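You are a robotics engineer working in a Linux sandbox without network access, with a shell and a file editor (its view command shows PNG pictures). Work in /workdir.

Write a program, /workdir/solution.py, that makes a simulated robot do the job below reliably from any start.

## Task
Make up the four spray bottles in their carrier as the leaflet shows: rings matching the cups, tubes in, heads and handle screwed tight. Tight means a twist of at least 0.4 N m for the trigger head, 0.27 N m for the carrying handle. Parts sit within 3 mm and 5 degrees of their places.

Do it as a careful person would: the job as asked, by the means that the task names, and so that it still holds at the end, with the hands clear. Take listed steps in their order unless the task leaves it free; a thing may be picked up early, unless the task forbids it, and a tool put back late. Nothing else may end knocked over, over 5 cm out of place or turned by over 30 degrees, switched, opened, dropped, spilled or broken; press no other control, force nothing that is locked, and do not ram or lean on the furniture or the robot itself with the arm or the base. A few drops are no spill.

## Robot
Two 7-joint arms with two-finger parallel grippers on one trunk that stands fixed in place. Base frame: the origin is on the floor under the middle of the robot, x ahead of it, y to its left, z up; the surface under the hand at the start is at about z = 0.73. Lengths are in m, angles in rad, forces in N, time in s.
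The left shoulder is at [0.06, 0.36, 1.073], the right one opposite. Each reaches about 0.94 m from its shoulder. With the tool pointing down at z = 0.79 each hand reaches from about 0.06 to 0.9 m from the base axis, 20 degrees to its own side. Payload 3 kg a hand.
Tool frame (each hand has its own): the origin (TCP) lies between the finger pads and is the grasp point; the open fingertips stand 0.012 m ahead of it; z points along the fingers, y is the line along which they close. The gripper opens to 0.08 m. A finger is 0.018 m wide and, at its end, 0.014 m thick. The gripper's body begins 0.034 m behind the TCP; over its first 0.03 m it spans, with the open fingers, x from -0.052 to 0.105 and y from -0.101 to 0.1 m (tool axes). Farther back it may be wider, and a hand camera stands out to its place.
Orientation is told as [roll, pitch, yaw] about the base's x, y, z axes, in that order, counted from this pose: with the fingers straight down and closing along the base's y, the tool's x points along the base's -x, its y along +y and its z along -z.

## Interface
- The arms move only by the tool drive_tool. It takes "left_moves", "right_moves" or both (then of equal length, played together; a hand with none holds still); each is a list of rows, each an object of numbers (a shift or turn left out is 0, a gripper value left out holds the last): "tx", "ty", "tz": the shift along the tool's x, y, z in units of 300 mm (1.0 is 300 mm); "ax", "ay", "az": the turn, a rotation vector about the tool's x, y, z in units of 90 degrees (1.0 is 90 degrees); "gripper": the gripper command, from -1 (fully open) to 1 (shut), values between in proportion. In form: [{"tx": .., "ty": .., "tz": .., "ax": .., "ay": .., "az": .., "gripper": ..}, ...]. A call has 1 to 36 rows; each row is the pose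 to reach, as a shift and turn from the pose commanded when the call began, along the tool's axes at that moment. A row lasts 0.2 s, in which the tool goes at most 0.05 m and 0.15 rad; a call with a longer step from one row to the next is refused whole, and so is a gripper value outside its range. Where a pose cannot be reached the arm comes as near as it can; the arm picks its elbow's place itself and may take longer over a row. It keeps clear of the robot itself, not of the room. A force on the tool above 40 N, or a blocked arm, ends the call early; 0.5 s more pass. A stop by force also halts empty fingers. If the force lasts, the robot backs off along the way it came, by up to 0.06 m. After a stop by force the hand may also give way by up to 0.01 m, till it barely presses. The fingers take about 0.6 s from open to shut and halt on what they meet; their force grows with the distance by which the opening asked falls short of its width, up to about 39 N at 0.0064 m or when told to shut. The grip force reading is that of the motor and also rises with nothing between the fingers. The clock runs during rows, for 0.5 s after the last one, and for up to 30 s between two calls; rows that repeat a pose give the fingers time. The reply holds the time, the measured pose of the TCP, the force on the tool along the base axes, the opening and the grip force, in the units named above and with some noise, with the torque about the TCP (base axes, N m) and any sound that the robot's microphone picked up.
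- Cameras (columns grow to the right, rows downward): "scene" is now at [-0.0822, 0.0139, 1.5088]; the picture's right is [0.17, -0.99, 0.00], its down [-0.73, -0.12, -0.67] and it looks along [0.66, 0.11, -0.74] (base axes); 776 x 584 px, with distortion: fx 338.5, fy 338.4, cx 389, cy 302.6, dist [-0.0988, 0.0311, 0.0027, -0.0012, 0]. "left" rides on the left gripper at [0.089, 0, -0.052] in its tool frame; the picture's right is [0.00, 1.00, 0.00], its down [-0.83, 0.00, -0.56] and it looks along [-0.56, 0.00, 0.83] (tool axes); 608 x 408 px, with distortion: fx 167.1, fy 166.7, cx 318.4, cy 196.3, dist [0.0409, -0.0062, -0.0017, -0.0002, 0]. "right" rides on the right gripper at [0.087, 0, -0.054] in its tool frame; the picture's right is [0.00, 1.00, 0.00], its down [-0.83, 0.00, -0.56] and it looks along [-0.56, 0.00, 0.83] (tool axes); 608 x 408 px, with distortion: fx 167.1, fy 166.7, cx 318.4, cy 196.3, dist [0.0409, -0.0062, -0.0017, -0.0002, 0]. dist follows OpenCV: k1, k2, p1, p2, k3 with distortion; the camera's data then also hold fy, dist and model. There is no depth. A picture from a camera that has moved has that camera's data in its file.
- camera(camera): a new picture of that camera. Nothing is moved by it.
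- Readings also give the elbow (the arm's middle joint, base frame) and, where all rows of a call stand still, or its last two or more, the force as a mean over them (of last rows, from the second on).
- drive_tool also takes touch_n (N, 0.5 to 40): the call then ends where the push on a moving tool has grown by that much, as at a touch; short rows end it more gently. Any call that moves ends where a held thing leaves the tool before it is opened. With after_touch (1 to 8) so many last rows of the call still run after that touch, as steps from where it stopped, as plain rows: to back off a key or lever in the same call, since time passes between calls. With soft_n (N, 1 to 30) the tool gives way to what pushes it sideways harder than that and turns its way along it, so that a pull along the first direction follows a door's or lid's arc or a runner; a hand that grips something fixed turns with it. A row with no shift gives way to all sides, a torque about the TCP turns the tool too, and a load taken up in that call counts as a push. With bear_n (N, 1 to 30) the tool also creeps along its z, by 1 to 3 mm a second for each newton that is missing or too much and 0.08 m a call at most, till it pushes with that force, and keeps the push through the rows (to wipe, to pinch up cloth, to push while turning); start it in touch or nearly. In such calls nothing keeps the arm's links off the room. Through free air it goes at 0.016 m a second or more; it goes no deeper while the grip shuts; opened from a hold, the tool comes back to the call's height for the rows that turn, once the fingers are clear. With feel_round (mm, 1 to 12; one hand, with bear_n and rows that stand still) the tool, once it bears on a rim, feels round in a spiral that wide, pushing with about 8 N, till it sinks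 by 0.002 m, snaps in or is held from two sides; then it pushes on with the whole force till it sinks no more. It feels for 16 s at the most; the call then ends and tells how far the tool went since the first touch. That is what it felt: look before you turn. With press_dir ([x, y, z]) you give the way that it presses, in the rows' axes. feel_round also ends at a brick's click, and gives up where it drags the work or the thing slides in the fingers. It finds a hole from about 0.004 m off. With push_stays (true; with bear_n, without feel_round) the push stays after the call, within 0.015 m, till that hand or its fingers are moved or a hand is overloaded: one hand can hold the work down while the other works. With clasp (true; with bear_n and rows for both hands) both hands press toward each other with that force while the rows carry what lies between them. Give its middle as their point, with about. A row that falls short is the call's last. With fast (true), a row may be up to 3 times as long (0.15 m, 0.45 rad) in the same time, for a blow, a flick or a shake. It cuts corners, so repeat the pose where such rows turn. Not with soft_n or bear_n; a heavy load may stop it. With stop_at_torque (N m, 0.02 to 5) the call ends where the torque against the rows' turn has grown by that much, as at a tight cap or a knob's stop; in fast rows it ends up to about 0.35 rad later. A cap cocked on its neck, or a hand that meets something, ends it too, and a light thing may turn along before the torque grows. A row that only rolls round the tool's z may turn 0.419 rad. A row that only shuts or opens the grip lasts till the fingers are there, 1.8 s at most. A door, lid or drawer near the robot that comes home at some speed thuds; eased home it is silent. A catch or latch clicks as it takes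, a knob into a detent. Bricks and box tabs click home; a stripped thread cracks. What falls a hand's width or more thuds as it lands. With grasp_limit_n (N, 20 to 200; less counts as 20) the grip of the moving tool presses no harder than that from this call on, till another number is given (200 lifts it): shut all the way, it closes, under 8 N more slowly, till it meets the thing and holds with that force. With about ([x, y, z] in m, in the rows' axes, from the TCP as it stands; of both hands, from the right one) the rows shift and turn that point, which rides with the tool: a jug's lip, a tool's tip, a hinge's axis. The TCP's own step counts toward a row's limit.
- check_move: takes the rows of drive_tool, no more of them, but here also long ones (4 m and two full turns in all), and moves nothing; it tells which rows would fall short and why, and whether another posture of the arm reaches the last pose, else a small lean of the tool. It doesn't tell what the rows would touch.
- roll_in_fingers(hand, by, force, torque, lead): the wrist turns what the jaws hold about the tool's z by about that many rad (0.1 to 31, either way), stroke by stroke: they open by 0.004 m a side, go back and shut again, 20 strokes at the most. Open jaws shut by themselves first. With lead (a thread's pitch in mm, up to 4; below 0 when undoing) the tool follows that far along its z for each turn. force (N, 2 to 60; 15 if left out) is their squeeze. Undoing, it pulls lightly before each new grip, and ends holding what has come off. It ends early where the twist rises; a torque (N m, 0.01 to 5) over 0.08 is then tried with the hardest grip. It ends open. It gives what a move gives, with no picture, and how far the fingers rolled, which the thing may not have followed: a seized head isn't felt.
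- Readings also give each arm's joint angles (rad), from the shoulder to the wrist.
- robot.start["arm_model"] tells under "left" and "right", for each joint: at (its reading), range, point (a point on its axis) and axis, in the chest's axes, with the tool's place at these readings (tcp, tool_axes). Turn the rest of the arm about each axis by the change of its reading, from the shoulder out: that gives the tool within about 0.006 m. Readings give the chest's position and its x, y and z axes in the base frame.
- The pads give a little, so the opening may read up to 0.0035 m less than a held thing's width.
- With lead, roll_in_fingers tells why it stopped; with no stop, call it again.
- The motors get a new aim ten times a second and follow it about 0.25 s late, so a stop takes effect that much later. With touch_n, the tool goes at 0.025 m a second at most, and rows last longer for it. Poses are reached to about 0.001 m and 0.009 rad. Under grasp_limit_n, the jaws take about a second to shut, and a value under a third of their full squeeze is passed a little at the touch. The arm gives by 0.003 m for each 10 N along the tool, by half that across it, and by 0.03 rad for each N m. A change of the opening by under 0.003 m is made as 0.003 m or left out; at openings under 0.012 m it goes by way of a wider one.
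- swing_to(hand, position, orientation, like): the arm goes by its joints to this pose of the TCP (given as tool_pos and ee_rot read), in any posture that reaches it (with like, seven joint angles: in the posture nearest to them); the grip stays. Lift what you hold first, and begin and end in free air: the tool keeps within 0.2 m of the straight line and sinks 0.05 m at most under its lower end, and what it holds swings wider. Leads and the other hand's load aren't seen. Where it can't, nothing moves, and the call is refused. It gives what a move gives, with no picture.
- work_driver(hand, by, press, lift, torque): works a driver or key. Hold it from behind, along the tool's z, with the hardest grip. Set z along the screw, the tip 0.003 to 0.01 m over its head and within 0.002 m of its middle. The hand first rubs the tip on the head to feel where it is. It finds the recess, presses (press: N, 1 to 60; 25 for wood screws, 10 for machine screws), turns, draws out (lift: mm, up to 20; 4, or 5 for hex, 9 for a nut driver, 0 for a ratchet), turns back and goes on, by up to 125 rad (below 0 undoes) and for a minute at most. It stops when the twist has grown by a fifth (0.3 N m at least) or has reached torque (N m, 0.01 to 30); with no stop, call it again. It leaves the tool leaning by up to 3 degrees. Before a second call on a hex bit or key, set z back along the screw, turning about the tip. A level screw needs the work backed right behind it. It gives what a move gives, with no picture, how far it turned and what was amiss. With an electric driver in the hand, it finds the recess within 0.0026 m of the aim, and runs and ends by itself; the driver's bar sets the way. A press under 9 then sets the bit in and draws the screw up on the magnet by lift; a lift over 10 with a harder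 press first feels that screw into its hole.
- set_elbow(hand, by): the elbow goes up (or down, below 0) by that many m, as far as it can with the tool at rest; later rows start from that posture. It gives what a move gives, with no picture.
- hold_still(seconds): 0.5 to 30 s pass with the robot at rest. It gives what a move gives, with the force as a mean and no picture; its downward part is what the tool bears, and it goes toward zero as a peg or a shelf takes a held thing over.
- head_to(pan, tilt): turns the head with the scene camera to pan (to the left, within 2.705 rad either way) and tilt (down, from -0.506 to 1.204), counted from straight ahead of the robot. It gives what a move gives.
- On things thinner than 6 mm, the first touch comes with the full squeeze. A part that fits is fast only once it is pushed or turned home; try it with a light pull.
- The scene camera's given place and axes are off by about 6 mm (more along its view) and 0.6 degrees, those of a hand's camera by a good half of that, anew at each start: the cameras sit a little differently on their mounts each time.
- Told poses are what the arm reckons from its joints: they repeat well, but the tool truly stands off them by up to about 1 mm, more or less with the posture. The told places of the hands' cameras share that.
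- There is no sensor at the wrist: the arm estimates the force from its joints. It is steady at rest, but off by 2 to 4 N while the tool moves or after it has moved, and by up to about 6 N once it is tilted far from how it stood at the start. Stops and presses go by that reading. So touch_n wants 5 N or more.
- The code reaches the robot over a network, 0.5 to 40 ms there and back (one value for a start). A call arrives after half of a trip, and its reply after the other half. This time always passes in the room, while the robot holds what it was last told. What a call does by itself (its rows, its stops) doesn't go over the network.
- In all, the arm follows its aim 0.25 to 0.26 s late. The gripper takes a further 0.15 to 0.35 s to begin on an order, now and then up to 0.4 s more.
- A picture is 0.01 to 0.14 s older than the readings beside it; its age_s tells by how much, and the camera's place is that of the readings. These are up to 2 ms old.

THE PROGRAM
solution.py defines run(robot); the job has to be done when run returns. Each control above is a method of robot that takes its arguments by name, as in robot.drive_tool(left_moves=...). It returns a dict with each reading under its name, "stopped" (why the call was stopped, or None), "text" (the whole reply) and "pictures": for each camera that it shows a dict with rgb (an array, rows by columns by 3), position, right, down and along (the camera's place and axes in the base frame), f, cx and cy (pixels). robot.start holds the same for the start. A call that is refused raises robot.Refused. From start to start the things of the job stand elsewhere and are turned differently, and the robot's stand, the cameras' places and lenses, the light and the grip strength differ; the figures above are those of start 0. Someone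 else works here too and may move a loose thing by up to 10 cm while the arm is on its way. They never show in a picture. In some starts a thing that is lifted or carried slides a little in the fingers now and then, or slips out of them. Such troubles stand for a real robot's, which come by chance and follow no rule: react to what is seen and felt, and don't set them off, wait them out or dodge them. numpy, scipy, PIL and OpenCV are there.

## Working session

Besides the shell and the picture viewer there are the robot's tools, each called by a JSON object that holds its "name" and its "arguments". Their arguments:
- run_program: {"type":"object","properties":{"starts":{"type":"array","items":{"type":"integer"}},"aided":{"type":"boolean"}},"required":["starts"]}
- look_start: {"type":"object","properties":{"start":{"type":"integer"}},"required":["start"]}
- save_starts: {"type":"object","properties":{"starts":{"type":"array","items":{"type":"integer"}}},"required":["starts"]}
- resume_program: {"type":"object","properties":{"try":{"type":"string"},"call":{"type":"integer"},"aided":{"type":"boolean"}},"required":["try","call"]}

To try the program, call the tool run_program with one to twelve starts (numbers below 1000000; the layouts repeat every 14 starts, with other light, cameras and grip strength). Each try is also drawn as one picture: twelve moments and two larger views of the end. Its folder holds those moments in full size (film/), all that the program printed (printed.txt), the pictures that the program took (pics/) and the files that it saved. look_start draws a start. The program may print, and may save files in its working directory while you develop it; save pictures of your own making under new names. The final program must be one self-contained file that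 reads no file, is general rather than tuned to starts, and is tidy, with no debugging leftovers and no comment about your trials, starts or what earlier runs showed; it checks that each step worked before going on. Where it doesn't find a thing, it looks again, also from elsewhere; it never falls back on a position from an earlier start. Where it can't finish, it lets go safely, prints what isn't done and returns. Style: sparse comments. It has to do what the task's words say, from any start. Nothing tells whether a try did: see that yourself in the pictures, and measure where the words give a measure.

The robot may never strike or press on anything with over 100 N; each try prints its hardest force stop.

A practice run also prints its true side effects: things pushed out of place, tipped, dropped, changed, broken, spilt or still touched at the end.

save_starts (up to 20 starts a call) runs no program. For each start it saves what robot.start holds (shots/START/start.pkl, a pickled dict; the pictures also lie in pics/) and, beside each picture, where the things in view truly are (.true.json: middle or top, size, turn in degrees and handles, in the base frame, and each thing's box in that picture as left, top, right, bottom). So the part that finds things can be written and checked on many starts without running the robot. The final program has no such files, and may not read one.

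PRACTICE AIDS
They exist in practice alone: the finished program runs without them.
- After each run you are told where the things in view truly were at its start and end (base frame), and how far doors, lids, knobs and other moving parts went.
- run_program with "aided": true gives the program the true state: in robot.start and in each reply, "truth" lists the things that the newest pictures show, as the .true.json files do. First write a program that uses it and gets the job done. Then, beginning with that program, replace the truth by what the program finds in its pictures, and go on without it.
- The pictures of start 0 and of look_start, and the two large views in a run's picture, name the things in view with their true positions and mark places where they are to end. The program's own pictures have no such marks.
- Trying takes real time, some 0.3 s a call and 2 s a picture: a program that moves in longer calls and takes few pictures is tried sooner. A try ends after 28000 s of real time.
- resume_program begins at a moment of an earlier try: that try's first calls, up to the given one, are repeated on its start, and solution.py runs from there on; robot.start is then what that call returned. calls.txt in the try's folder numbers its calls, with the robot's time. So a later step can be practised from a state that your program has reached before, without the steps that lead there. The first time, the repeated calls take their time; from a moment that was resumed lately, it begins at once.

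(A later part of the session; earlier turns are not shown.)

```bash
cd /workdir/dev; cat p1_geom.py p2_view.py p3_models.py
```

```text
from copy import copy
from functools import cached_property, lru_cache
from itertools import permutations

import cv2
import numpy as np
from scipy.spatial import ConvexHull, cKDTree
from scipy.spatial.transform import Rotation

DEG = np.pi / 180
X, Y, Z = np.eye(3)
DOWN = np.diag([-1.0, 1.0, -1.0])


def vec(*a):
    return np.array(a, float)


def norm(v):
    return float(np.linalg.norm(v))


def unit(v):
    v = np.asarray(v, float)
    return v / (np.linalg.norm(v, axis=-1, keepdims=True) + 1e-12)


def flat(v):
    return vec(v[0], v[1], 0)


def level(p, z):
    return vec(p[0], p[1], z)


def wrap(a):
    return (a + np.pi) % (2 * np.pi) - np.pi


def rot(v):
    return cv2.Rodrigues(np.asarray(v, float))[0]


def rotvec(R):
    return Rotation.from_matrix(R).as_rotvec()


def angle(a, b):
    return float(np.arccos(np.clip(unit(a) @ unit(b), -1, 1)))


def heading(a):
    return vec(np.cos(a), np.sin(a), 0)


def bearing(v):
    return float(np.arctan2(v[1], v[0]))


def align(a, b):
    """The shortest turn that takes direction a to direction b."""
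    return rot(unit(np.cross(a, b)) * angle(a, b))


def axes(z, y):
    """Axes with the given z, and y as near to the given one as may be."""
    z = unit(z)
    x = unit(np.cross(y, z))
    return np.c_[x, np.cross(z, x), z]


class Pose:
    def __init__(self, p=(0, 0, 0), R=np.eye(3)):
        self.p, self.R = np.array(p, float), np.array(R, float)

    def __mul__(self, other):
        return Pose(self.p + self.R @ other.p, self.R @ other.R)

    def __call__(self, points):
        return np.asarray(points) @ self.R.T + self.p

    def inv(self):
        return Pose(-self.R.T @ self.p, self.R.T)

    def shifted(self, d):
        return Pose(self.p + d, self.R)

    def turned(self, w, about=None):
        about = self.p if about is None else about
        return Pose(about + rot(w) @ (self.p - about), rot(w) @ self.R)

    def toward(self, other, share):
        return Pose(self.p + share * (other.p - self.p), rot(share * rotvec(other.R @ self.R.T)) @ self.R)

    @property
    def z(self):
        return self.R[:, 2]


def circle(r, z, n=32):
    a = np.arange(n) * 2 * np.pi / n
    return np.c_[r * np.cos(a), r * np.sin(a), np.full(n, z)]


def box(x, y, z):
    return np.array([[a, b, c] for a in x for b in y for c in z], float)


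class Solid:
    """A convex piece of a part; bore is (radius, low z, high z) of a hole along z."""

    def __init__(self, verts, colour=None, bore=None):
        self.verts, self.colour, self.bore = np.asarray(verts, float), colour, bore
        hull = ConvexHull(self.verts)
        self.faces = hull.equations
        self.planes = self.faces[np.unique(self.faces.round(5), axis=0, return_index=True)[1]]
        self.edges = np.array([(i, j, *np.delete(tri, k)) for i, tri in enumerate(hull.simplices)
                               for k, j in enumerate(hull.neighbors[i]) if i < j])
        self.middle, self.low, self.high = self.verts.mean(0), self.verts.min(0), self.verts.max(0)
        self.radius = np.linalg.norm(self.verts - self.middle, axis=1).max()
        self.triangles = self.verts[hull.simplices]

    def spread(self, step):
        """Points spread over the surface."""
        found = [self.verts]
        for a, b, c in self.triangles:
            n = int(1.5 * max(norm(b - a), norm(c - a), norm(c - b)) / step) + 1
            i, j = (k[:, None] / n for k in np.triu_indices(n + 1))
            found.append(a + i * (b - a) + (1 - j) * (c - a))
        found = np.vstack(found)
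        return found[np.unique(np.round(found / step), axis=0, return_index=True)[1]]

    @cached_property
    def skin(self):
        return self.spread(np.clip(self.radius / 12, 0.003, 0.008))

    def through_bore(self, eye, points):
        r, lo, hi = self.bore
        d = points - eye
        return np.all([np.hypot(*(eye + d * ((z - eye[2]) / (d[:, 2:] + 1e-12)))[:, :2].T) < r for z in (lo, hi)], 0)

    def entry(self, eye, points):
        """Where the rays from eye enter the solid (1 is at the point), inf where they miss."""
        a = self.planes[:, :3] @ eye + self.planes[:, 3]
        b = (points - eye) @ self.planes[:, :3].T
        t = -a / np.where(abs(b) < 1e-12, 1e-12, b)
        first, last = np.where(b < 0, t, 0).max(1), np.where(b >= 0, t, np.inf).min(1)
        hit = first < last
        if self.bore:
            hit &= ~self.through_bore(eye, points)
        return np.where(hit, first, np.inf)

    def outline(self, eye, step):
        """Points of the outline seen from eye, with their tangents and outward directions."""
        front = self.faces[:, :3] @ eye + self.faces[:, 3] > 0
        e = self.edges[front[self.edges[:, 0]] != front[self.edges[:, 1]]]
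        a, d = self.verts[e[:, 2]], self.verts[e[:, 3]] - self.verts[e[:, 2]]
        ends = np.r_[0, np.cumsum(np.linalg.norm(np.cross(d, unit(a - eye)), axis=1))]
        s = np.arange(step / 2, ends[-1], step)
        i = np.searchsorted(ends, s) - 1
        P, T = a[i] + d[i] * ((s - ends[i]) / np.diff(ends)[i])[:, None], unit(d[i])
        N = unit(np.cross(T, P - eye))
        N *= np.sign(np.sum(N * (P - self.middle), 1))[:, None]
        if self.bore:
            r, lo, hi = self.bore
            n = max(8, int(2 * np.pi * r / step))
            Q, inward = np.r_[circle(r, lo, n), circle(r, hi, n)], -np.tile(circle(1, 0, n), (2, 1))
            seen = self.through_bore(eye, Q + 3e-4 * inward)
            P, T, N = np.r_[P, Q[seen]], np.r_[T, np.cross(inward[seen], Z)], np.r_[N, inward[seen]]
        return P, T, N

    def distance(self, points):
        """A lower bound of the distance from outside; negative within."""
        return (points @ self.planes[:, :3].T + self.planes[:, 3]).max(1)


def lathe(profile, colour=None, bore=None, n=32):
    return Solid(np.vstack([circle(r, z, n) for r, z in profile]), colour, bore)


def tube(r, lo, hi, colour=None, inner=None, n=32):
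    return lathe([(r, lo), (r, hi)], colour, inner and (inner, lo, hi), n)


def ramp(v, lo, hi):
    return np.clip((v - lo) / (hi - lo), 0, 1)


def sample(image, uv):
    pts = uv.reshape(-1, 2).astype(np.float32)
    n = len(pts)
    pts = np.r_[pts, np.zeros((-n % 512 + 512, 2), np.float32)].reshape(-1, 512, 2)
    out = cv2.remap(image, pts, None, cv2.INTER_CUBIC, borderMode=cv2.BORDER_REPLICATE)
    return out.reshape((-1,) + image.shape[2:])[:n].reshape(uv.shape[:-1] + image.shape[2:])


def gradients(image):
    gx, gy = (cv2.Sobel(image, -1, *d, scale=1 / 8) for d in ((1, 0), (0, 1)))
    return [cv2.GaussianBlur((a * b).sum(2), (0, 0), 0.7) for a, b in ((gx, gx), (gy, gy), (gx, gy))]


class View:
    """A picture with its camera. mount is the camera's shift and turn from where it is told to be."""

    def __init__(self, pic, mount=np.zeros(6), blockers=(), cast=np.ones(3)):
        self.rgb = pic['rgb'].astype(np.float32) / np.float32(cast)
        self.told = Pose(pic['position'], Rotation.from_matrix(np.c_[pic['right'], pic['down'], pic['along']]).as_matrix())
        self.f, self.centre = vec(pic['f'], pic.get('fy', pic['f'])), vec(pic['cx'], pic['cy'])
        self.dist = np.array(pic.get('dist', np.zeros(5)), float)
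        self.mount, self.blockers, self.maps = mount, blockers, {}
        self.tint, self.telling = np.float32(0.47), {}
        self.size = vec(self.rgb.shape[1], self.rgb.shape[0])

    def balance(self, cast):
        self.rgb, self.maps = self.rgb / np.float32(cast), {}

    @property
    def pose(self):
        return self.told * Pose(self.mount[:3], rot(self.mount[3:]))

    def project(self, points):
        q = self.pose.inv()(points)
        x, y = np.moveaxis(q[..., :2] / np.maximum(q[..., 2:], 1e-3), -1, 0)
        r2 = np.minimum(x * x + y * y, 6)
        k1, k2, p1, p2, k3 = self.dist
        g = 1 + r2 * (k1 + r2 * (k2 + r2 * k3))
        return np.stack([x * g + 2 * p1 * x * y + p2 * (r2 + 2 * x * x),
                         y * g + p1 * (r2 + 2 * y * y) + 2 * p2 * x * y], -1) * self.f + self.centre

    def rays(self, uv):
        K = np.array([[self.f[0], 0, self.centre[0]], [0, self.f[1], self.centre[1]], [0, 0, 1]])
        q = cv2.undistortPointsIter(np.reshape(uv, (-1, 1, 2)).astype(float), K, self.dist, None, None, (3, 20, 1e-6))[:, 0]
        return (np.c_[q, np.ones(len(q))] @ self.pose.R.T).reshape(np.shape(uv)[:-1] + (3,))

    def shows(self, points, margin=3):
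        """Which points lie in the picture with nothing of the hand in front."""
        uv = self.project(points)
        ok = np.all((uv > margin) & (uv < self.size - 1 - margin), 1) & ((points - self.pose.p) @ self.pose.z > 0.01)
        return ok & ~hidden(self.pose.p, points, self.blockers)

    def share(self, colour):
        """For each pixel, from 0 to 1, how well it fits the colour."""
        if 'a' not in self.maps:
            r, g, b = np.moveaxis(np.log(cv2.GaussianBlur(self.rgb, (0, 0), 0.6) + 4), -1, 0)
            self.maps.update(a=r - g, b=b - g, light=g)
        if colour not in self.maps:
            a, b, light = self.maps['a'], self.maps['b'], self.maps['light']
            grey = lambda: ramp(a - 0.5 * b, 0.17, 0.07) * ramp(a, -0.3, -0.15) * ramp(abs(b), 0.35, 0.2)
            rule = {'red': lambda: ramp(a + 0.5 * b, 0.25, 0.55),
                    'yellow': lambda: ramp(-b - 1.2 * a, 0.3, 0.65) * ramp(a, -0.15, 0.0) * ramp(a, 0.55, 0.42),
                    'green': lambda: ramp(-a, 0.15, 0.45) * ramp(-b, 0.05, 0.25),
                    'blue': lambda: ramp(b, 0.15, 0.4),
                    'white': lambda: grey() * ramp(light, 4.3, 4.9),
                    'dark': lambda: grey() * ramp(light, 4.7, 4.4),
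                    'black': lambda: ramp(light, 4.1, 3.6) * ramp(np.hypot(a, b), 0.45, 0.3),
                    'clear': lambda: ramp(self.warmth(a - b), 0.88, 0.62) * ramp(b, 0.3, 0.15)}
            self.maps[colour] = rule[colour]().astype(np.float32)
        return self.maps[colour]

    def warmth(self, tint):
        """Red over blue, as a share of what the bare board or desk has thereabouts."""
        ratio = cv2.GaussianBlur(tint, (0, 0), 0.8) / self.tint
        small = cv2.resize(np.minimum(ratio, 1.05) * self.telling['clear'], None, fx=0.25, fy=0.25, interpolation=cv2.INTER_AREA)
        bare = cv2.morphologyEx(cv2.medianBlur(small, 3), cv2.MORPH_CLOSE, cv2.getStructuringElement(cv2.MORPH_ELLIPSE, (15, 15)))
        return ratio / cv2.resize(bare, ratio.shape[::-1]).clip(0.75, 1.05)

    def directions(self):
        """The ray of every pixel."""
        size = tuple(self.size.astype(int))
        u, v = ((np.arange(n // 4) + 0.5) * n / (n // 4) - 0.5 for n in size)
        return cv2.resize(self.rays(np.stack(np.meshgrid(u, v), -1)).astype(np.float32), size)

    def compare(self, before, moved):
        """Notes as the colour 'new' what differs from an earlier view from about the same place, but for the moved things.

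        Also notes the new edges: for a normal n, the weights of nx * nx, ny * ny and nx * ny, and which pixels count."""
        d, eye = self.directions(), self.pose.p
        uv = before.project(eye + d * ((eye[2] - BOARD_Z - .04) / np.maximum(-d[..., 2:], .3))).astype(np.float32)
        new, old = (np.log(cv2.GaussianBlur(rgb, (0, 0), 0.7) + 12) for rgb in (self.rgb, cv2.remap(before.rgb, uv, None, cv2.INTER_CUBIC).clip(0)))
        (xx, yy, xy), busy, free = gradients(new), sum(gradients(old)[:2]), self.telling['free']
        self.edges = np.float32(np.dstack([*([xx - yy, yy - xx, 4 * xy] / (xx + yy + 2 * busy + .0005)), free]) * free[..., None])
        self.maps['new'] = np.float32(ramp(np.linalg.norm(new - old - np.median(new - old), axis=2) / (1 + 3 * np.sqrt(busy)), 0.08, 0.2))
        mask = np.zeros(self.rgb.shape[:2], np.uint8)
        for pose, solids in moved:
            for solid in solids:
                self.paint(mask, pose, solid, 2)
        self.telling['new'] = free & (mask == 0)

    def paint(self, mask, pose, solid, grow=0):
        points = pose(solid.verts)
        if solid.radius > 0.05:
            a, b = points[solid.edges[:, 2]], points[solid.edges[:, 3]]
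            points = np.vstack([a + t * (b - a) for t in np.linspace(0, 1, 9)])
        points = points[(points - self.pose.p) @ self.pose.z > 0.02]
        if len(points) > 2:
            hull = cv2.convexHull(self.project(points).round().astype(np.int32))
            cv2.fillConvexPoly(mask, hull, 1)
            cv2.polylines(mask, [hull], True, 1, 1 + 2 * grow)


def hidden(eye, points, things):
    out = np.zeros(len(points), bool)
    for pose, solids in things:
        back = pose.inv()
        e, q = back(eye), back(points)
        rays = unit(q - e)
        for s in solids:
            near = np.linalg.norm(np.cross(rays, s.middle - e), axis=1) < s.radius
            if near.any():
                out[near] |= s.entry(e, q[near]) < 0.99
    return out


def contour(view, pose, solids, others=(), spacing=2.0):
    """The visible outline of a part: points in its frame, their pixels, outward normals there, and colours."""
    eye = pose.inv()(view.pose.p)
    found = []
    for s in solids:
        if s.colour is None:
            continue
        pixel = norm(s.middle - eye) / view.f[0]
        P, T, N = s.outline(eye, spacing * pixel)
        beside = P + N * pixel
        ok = np.ones(len(P), bool)
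        for o in solids:
            if o is not s:
                ok &= o.entry(eye, beside) > (1e9 if o.colour == s.colour else 1.0)
        found.append((P[ok], T[ok], N[ok], np.full(ok.sum(), s.colour)))
    P, T, N, colours = (np.concatenate(a) for a in zip(*found))
    ok = view.shows(pose(P)) & ~hidden(view.pose.p, pose(P), others)
    if 'clear' in colours:
        ok &= (colours != 'clear') | (sample(np.float32(view.telling['clear']), view.project(pose(P))) > 0.5)
    P, T, N, colours = P[ok], T[ok], N[ok], colours[ok]
    uv = view.project(pose(P))
    t = unit(view.project(pose(P + 1e-4 * T)) - uv)
    n = np.c_[t[:, 1], -t[:, 0]]
    n *= np.sign(np.sum(n * (view.project(pose(P + 1e-4 * N)) - uv), 1))[:, None]
    return P, uv, n, colours


def find_edges(view, uv, n, colours, reach):
    """For each outline point the offset along its normal to where its colour ends, and whether it does."""
    if not len(uv):
        return np.zeros(0), np.zeros(0, bool)
    s = np.arange(-reach - 2.5, reach + 2.51, 0.5)
    line = uv[:, None] + s[:, None] * n[:, None]
    side = 0.7 * np.c_[-n[:, 1], n[:, 0]][:, None]
    rgb = (sample(view.rgb, line + side) + sample(view.rgb, line - side)) / 2
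    slope = np.zeros(line.shape[:2])
    slope[:, 1:-1] = np.linalg.norm(rgb[:, 2:] - rgb[:, :-2], axis=2)
    score = np.zeros(line.shape[:2])
    for colour in set(colours):
        rows = colours == colour
        if colour.startswith('any'):
            score[rows, 5:-5] = ramp(slope[rows, 5:-5], 0, 15) + slope[rows, 5:-5] / 200
        else:
            m = sample(view.share(colour), line[rows])
            score[rows, 4:-4] = (m[:, :-8] + m[:, 2:-6] + m[:, 3:-5] - m[:, 5:-3] - m[:, 6:-2] - m[:, 8:]) / 3
    rows = np.arange(len(uv))
    i = np.argmax(score * (1 - 0.4 * (s / (reach + 1)) ** 2), 1)
    ok = score[rows, i] > 0.3
    near = np.clip(i[:, None] + np.arange(-2, 3), 2, len(s) - 3)
    i = near[rows, np.argmax(slope[rows[:, None], near], 1)]
    a, b, c = slope[rows, i - 1], slope[rows, i], slope[rows, i + 1]
    offset = s[i] + 0.5 * np.clip((a - c) / (2 * np.minimum(a - 2 * b + c, -1e-3)), -1, 1)
    return offset, ok & (abs(offset) <= reach + 0.5)


def fit(x, sigma, sights, reaches=(8, 5, 3, 2, 1.5), mean=None):
    """Fits parameters, with a prior, so that outlines meet edges; blur may swell all outlines alike.

    sights(x) lists (view, pose, solids, others). Returns the parameters, the share of the outline
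    that lies on an edge, and the parameters' spread."""
    mean = np.r_[x if mean is None else mean, 0.0]
    x, sigma = np.r_[x, 0.0], np.r_[sigma, 0.3]
    agreement, spread = 0.0, sigma
    for reach in reaches:
        marks, total = [], 0
        for view, pose, solids, others in sights(x[:-1]):
            P, uv, n, colours = contour(view, pose, solids, others)
            offset, ok = find_edges(view, uv, n, colours, reach)
            marks.append((P[ok], n[ok], (uv + offset[:, None] * n)[ok]))
            total += len(P)

        def misses(y):
            return y[-1] + np.concatenate([np.sum((s[0].project(s[1](P)) - edge) * n, 1) for s, (P, n, edge) in zip(sights(y[:-1]), marks)])

        r = misses(x)
        if len(r) < 6:
            return x[:-1], 0.0, sigma[:-1]
        J = np.stack([(misses(x + 1e-3 * sigma * e) - r) / 1e-3 for e in np.eye(len(x))], 1)
        step = np.zeros(len(x))
        for scale in np.geomspace(reach, max(0.4, reach / 4), 5):
            w = 1 / (1 + ((r + J @ step) / scale) ** 2) / (8 * max(0.4, reach / 4) ** 2)
            H = J.T @ (J * w[:, None]) + np.eye(len(x))
            step = -np.linalg.solve(H, J.T @ (w * r) + (x - mean) / sigma)
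        x = x + step * sigma
        agreement = np.sum(abs(misses(x)) < 0.9) / total
        spread = sigma * np.sqrt(np.diag(np.linalg.inv(H)))
    return x[:-1], float(agreement), spread[:-1]


def prism(outline, half, colour=None):
    """An outline in x and z, given in mm, drawn out along y."""
    return Solid([[x / 1000, y, z / 1000] for x, z in outline for y in (-half, half)], colour)


def rod(r, lo, hi, z, colour=None):
    """A cylinder along x."""
    return Solid(np.vstack([circle(r, x, 16) for x in (lo, hi)])[:, ::-1] + [0, 0, z], colour)


def block(x, y, z, colour=None):
    return Solid(box(x, y, z), colour)


def placed(solid, pose):
    return Solid(pose(solid.verts), solid.colour)


@lru_cache(None)
def ball(r):
    return [lathe([(r * np.cos(a), r * np.sin(a)) for a in np.linspace(-1.3, 1.3, 5)], n=10)]


# The gripper, in its tool frame.
PALM = [Solid(np.vstack([box((-.018, .018), (-.101, .101), [-.034]), box((-.032, .032), (-.035, .035), [-.1]),
                         box((-.023, .023), (-.103, .103), (-.09, -.126))])),
        block((-.052, -.02), (-.016, .016), (-.08, -.045)),
        prism([(74, -65), (100, -49), (114, -69), (89, -84)], .015),
        prism([(25, -90), (85, -68), (85, -78), (25, -101)], .005)]
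WRIST = [tube(.046, -.295, -.1, n=16), block((-.03, .03), (-.09, 0), (-.16, -.11))]
LENS = Pose([.088, 0, -.053], axes([-.56, 0, .83], [-.83, 0, -.56]))
WIDEST = .08


@lru_cache(None)
def fingers(gap, grow=0.0):
    out = []
    for side in (1, -1):
        def slab(half, y0, y1, z):
            return box((-half - grow, half + grow), side * (gap / 2 + vec(y0 - grow, y1 + grow)), z)
        out += [Solid(slab(.009, 0, .014, (-.007, .012 + grow))),
                Solid(np.r_[slab(.009, .007, .016, [-.005]), slab(.0105, .007, .027, [-.034])])]
    return out


def pads(gap):
    return [block((-.0085, .0085), side * (gap / 2 + vec(0, .0085)), (-.0067, .0088), 'black') for side in (1, -1)]


class Kind:
    """A sort of part, with its origin at its foot and z along its axis; the turns in which it can rest, and what shows when it is fitted."""

    def __init__(self, name, solids, turns, top=slice(None)):
        self.name, self.solids, self.top, self.skin = name, solids, solids[top], np.vstack([s.skin for s in solids])
        self.middle = (self.skin.min(0) + self.skin.max(0)) / 2
        self.rests = [Pose(-level(R @ self.middle, (self.skin @ R[2]).min()), R) for R in turns]
        self.round = all(norm(s.middle[:2]) < 1e-6 and np.allclose(s.high[0], s.high[1]) for s in solids)

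    def distance(self, a, b):
        return max(norm(a(self.middle) - b(self.middle)), .05 * (angle(a.z, b.z) if self.round else norm(rotvec(a.R @ b.R.T))))


def all_round(R, count, span=2 * np.pi):
    return [rot(Z * span * i / count) @ R for i in range(count)]


UPRIGHT = np.eye(3)
COLOURS = ('blue', 'green', 'red', 'yellow')
RINGS = {colour: Kind(colour + ' ring', [tube(.021, 0, .013, colour, .0132)], [UPRIGHT]) for colour in COLOURS}
BOTTLE = Kind('bottle', [lathe([(.0245, 0), (.0268, .004), (.0268, .095), (.012, .119)], 'clear'),
                         tube(.0177, .1203, .1223, 'white', .0115), tube(.0115, .1223, .151, 'clear')],
              [UPRIGHT] + all_round(rot(Y * 90 * DEG), 30), slice(1, 2))
TUBE = Kind('dip tube', [tube(.0025, 0, .128, 'white', n=12), lathe([(.0025, .126), (.008, .138)], 'white', n=16),
                         tube(.0115, .138, .141, 'white'), tube(.0056, .141, .154, 'white', n=16)],
            [UPRIGHT] + all_round(rot(Y * 86 * DEG), 72), slice(2, 4))
HEAD = Kind('trigger head',
            [tube(.0163, 0, .0147, 'green'), tube(.0131, .0147, .033, 'white'),
             prism([(-12, 30.7), (14, 30), (36.2, 39.5), (35.1, 59.7), (10, 59.5), (-14.8, 53), (-23.3, 46)], .0087, 'white'),
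             rod(.007, .034, .051, .0519, 'green'),
             prism([(24.4, 38.1), (33.7, 41.6), (51.5, 3.5), (54.2, 5.2)], .005, 'green')],
            all_round(rot(X * 99 * DEG), 24) + all_round(rot(-X * 99 * DEG), 24) + all_round(UPRIGHT, 12))
HANDLE = Kind('handle', [tube(.0088, 0, .018, 'dark', n=16), tube(.008, .018, .205, 'dark', n=16),
                         rod(.011, -.044, .044, .213, 'black')],
              all_round(UPRIGHT, 12, np.pi) + all_round(rot(X * 90 * DEG), 60))

# The work place, with the origin on the board under the carrier's middle.
BOARD_Z, BOARD_THICKNESS = .741, .011
CUP_PLACES = [vec(.0525 * x, .0525 * y, .006) for x, y in ((1, 1), (1, -1), (-1, 1), (-1, -1))]
CUP_HEIGHT = .0405
CUP = {colour: [tube(.032, 0, CUP_HEIGHT, colour, .0287)] for colour in COLOURS}
DESK = ((-.245, .55), (-.6, .6))
BOARD = ((-.22, .12), (-.43, .43))
BOARD_TOP = [block(*BOARD, (-.001, 0), 'any')]
STUD = [tube(.014, 0, .031, n=12), tube(.004, .031, .045, n=12)]
HOMES = [(HANDLE, vec(.05, .385, 0))] + [(TUBE, vec(.09, -.1975 - .055 * i, 0)) for i in range(4)]
TRAY = [block((-.101, .101), (-.101, .101), (0, .009))]
RACK = [block((.076, .104), (-.39, -.17), (0, .0605)), placed(tube(.014, 0, .035, n=12), Pose(HOMES[0][1]))]
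FIXTURE = TRAY + RACK + STUD
FIXTURE += [placed(tube(.011, 0, .008, n=12), Pose([x, y, 0])) for x in (-.11, -.01) for y in (-.22, -.355)]
LEAFLET = [block((0, .002), (-.21, .21), (0, .302), 'any')]
LEAFLET_FOOT = [block((0, .15), (-.21, .21), (0, .003))]


class Grip:
    """A way to hold a part, across its axis at a height, leaning from straight down toward or away from the camera."""

    def __init__(self, height, lean, width, opening, cost=0.0, turn=0, shallow=0.0, spins=1, pose=None, stand_off=.06):
        self.pose = (pose or Pose(Z * height, rot(Z * turn * DEG))) * Pose(R=rot(Y * lean * DEG) @ DOWN) * Pose(-Z * shallow)
        self.width, self.opening, self.cost, self.lean, self.stand_off = width, opening, cost, lean, stand_off
        self.variants = [Pose(R=R) * self.pose for R in all_round(UPRIGHT, spins)]


def tip_depth(lean):
    return .012 * np.cos(lean * DEG) + .009 * abs(np.sin(lean * DEG))


def both_ways(*leans):
    return sorted({sign * lean for lean in leans for sign in (1, -1)})


FLATS = [Grip(.048, lean, .0177, .036, turn=turn) for lean in both_ways(0, 12, 24, 34) for turn in (0, 180)]
BAR_GRIPS = [Grip(.212, lean, .021, .046, turn=turn) for lean in both_ways(0, 12, 25) for turn in (0, 180)]
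BAR_GRIPS += [Grip(0, 0, .021, .046, .2, pose=Pose(Z * .213, rot(X * roll * DEG) @ rot(Z * turn * DEG))) for roll in both_ways(12, 25) for turn in (0, 180)]
STEM_GRIPS = [Grip(height, lean, .0155, .036, .5, turn, .003) for height, leans in ((.168, (45, 57)), (.18, (70, 90)))
              for lean in both_ways(*leans) for turn in (90, -90)]
STEADYING = [Grip(height, lean, .053, .074, cost, shallow=.005, spins=72, stand_off=stand_off) for stand_off, cost in ((.05, 0), (.02, .3))
             for height, lean in ((.085, -68), (.085, 80), (.07, 80), (.075, 90))]
GRIPS = {BOTTLE: [Grip(.139, lean, .0235, .048, spins=24) for lean in both_ways(0, 15, 30, 45, 60, 75, 90)]
         + [Grip(height, lean, .053, .078, 1.0, shallow=.006, spins=48) for lean in both_ways(63, 74, 90, 106) for height in (.022, .05, .08)],
         TUBE: [Grip(.1425 + tip_depth(lean), lean, .01, .03, spins=24) for lean in both_ways(0, 12, 24, 36)]
         + [Grip(.151, lean, .01, .03, 1.0, shallow=.003, spins=24) for lean in both_ways(70, 88)],
         HEAD: [Grip(.0105, lean, .0306, .041, cost, turn + roll, shallow) for lean in both_ways(55, 70, 85, 100) for turn in (90, -90)
                for shallow, roll, cost in ((.001, 0, 0), (.005, 0, .25), (.005, 10, .6), (.005, -10, .6), (.0075, 0, 1.0))] + FLATS,
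         HANDLE: BAR_GRIPS + STEM_GRIPS}
for ring in RINGS.values():
    GRIPS[ring] = [Grip(.0018 + tip_depth(lean), lean, .0405, .06, spins=24) for lean in both_ways(0, 15, 30, 42)]
    GRIPS[ring] += [Grip(.008, lean, .0405, .06, 1.0, spins=24) for lean in both_ways(65, 90)]


def across_head(x, z, slope, width, opening):
    """Grips on a lying head that do for shifting it, though not for fitting it."""
    return [Grip(0, lean, width, opening, cost, shallow=shallow,
                 pose=Pose([x, 0, z], rot(X * side * roll * DEG) @ axes(side * Y, flip * rot(-Y * slope * DEG) @ X)))
            for lean in both_ways(0, 18, 36) for side in (1, -1) for flip in (1, -1) for roll in (0, -9)
            for shallow, cost in ((.005, .5), (.009, 1.2))]


MAKESHIFT = {HEAD: across_head(.001, .0295, 90, .059, .076) + across_head(.0455, .0165, 35, .005, .015)
             + across_head(.049, .0519, 90, .013, .023)}
```

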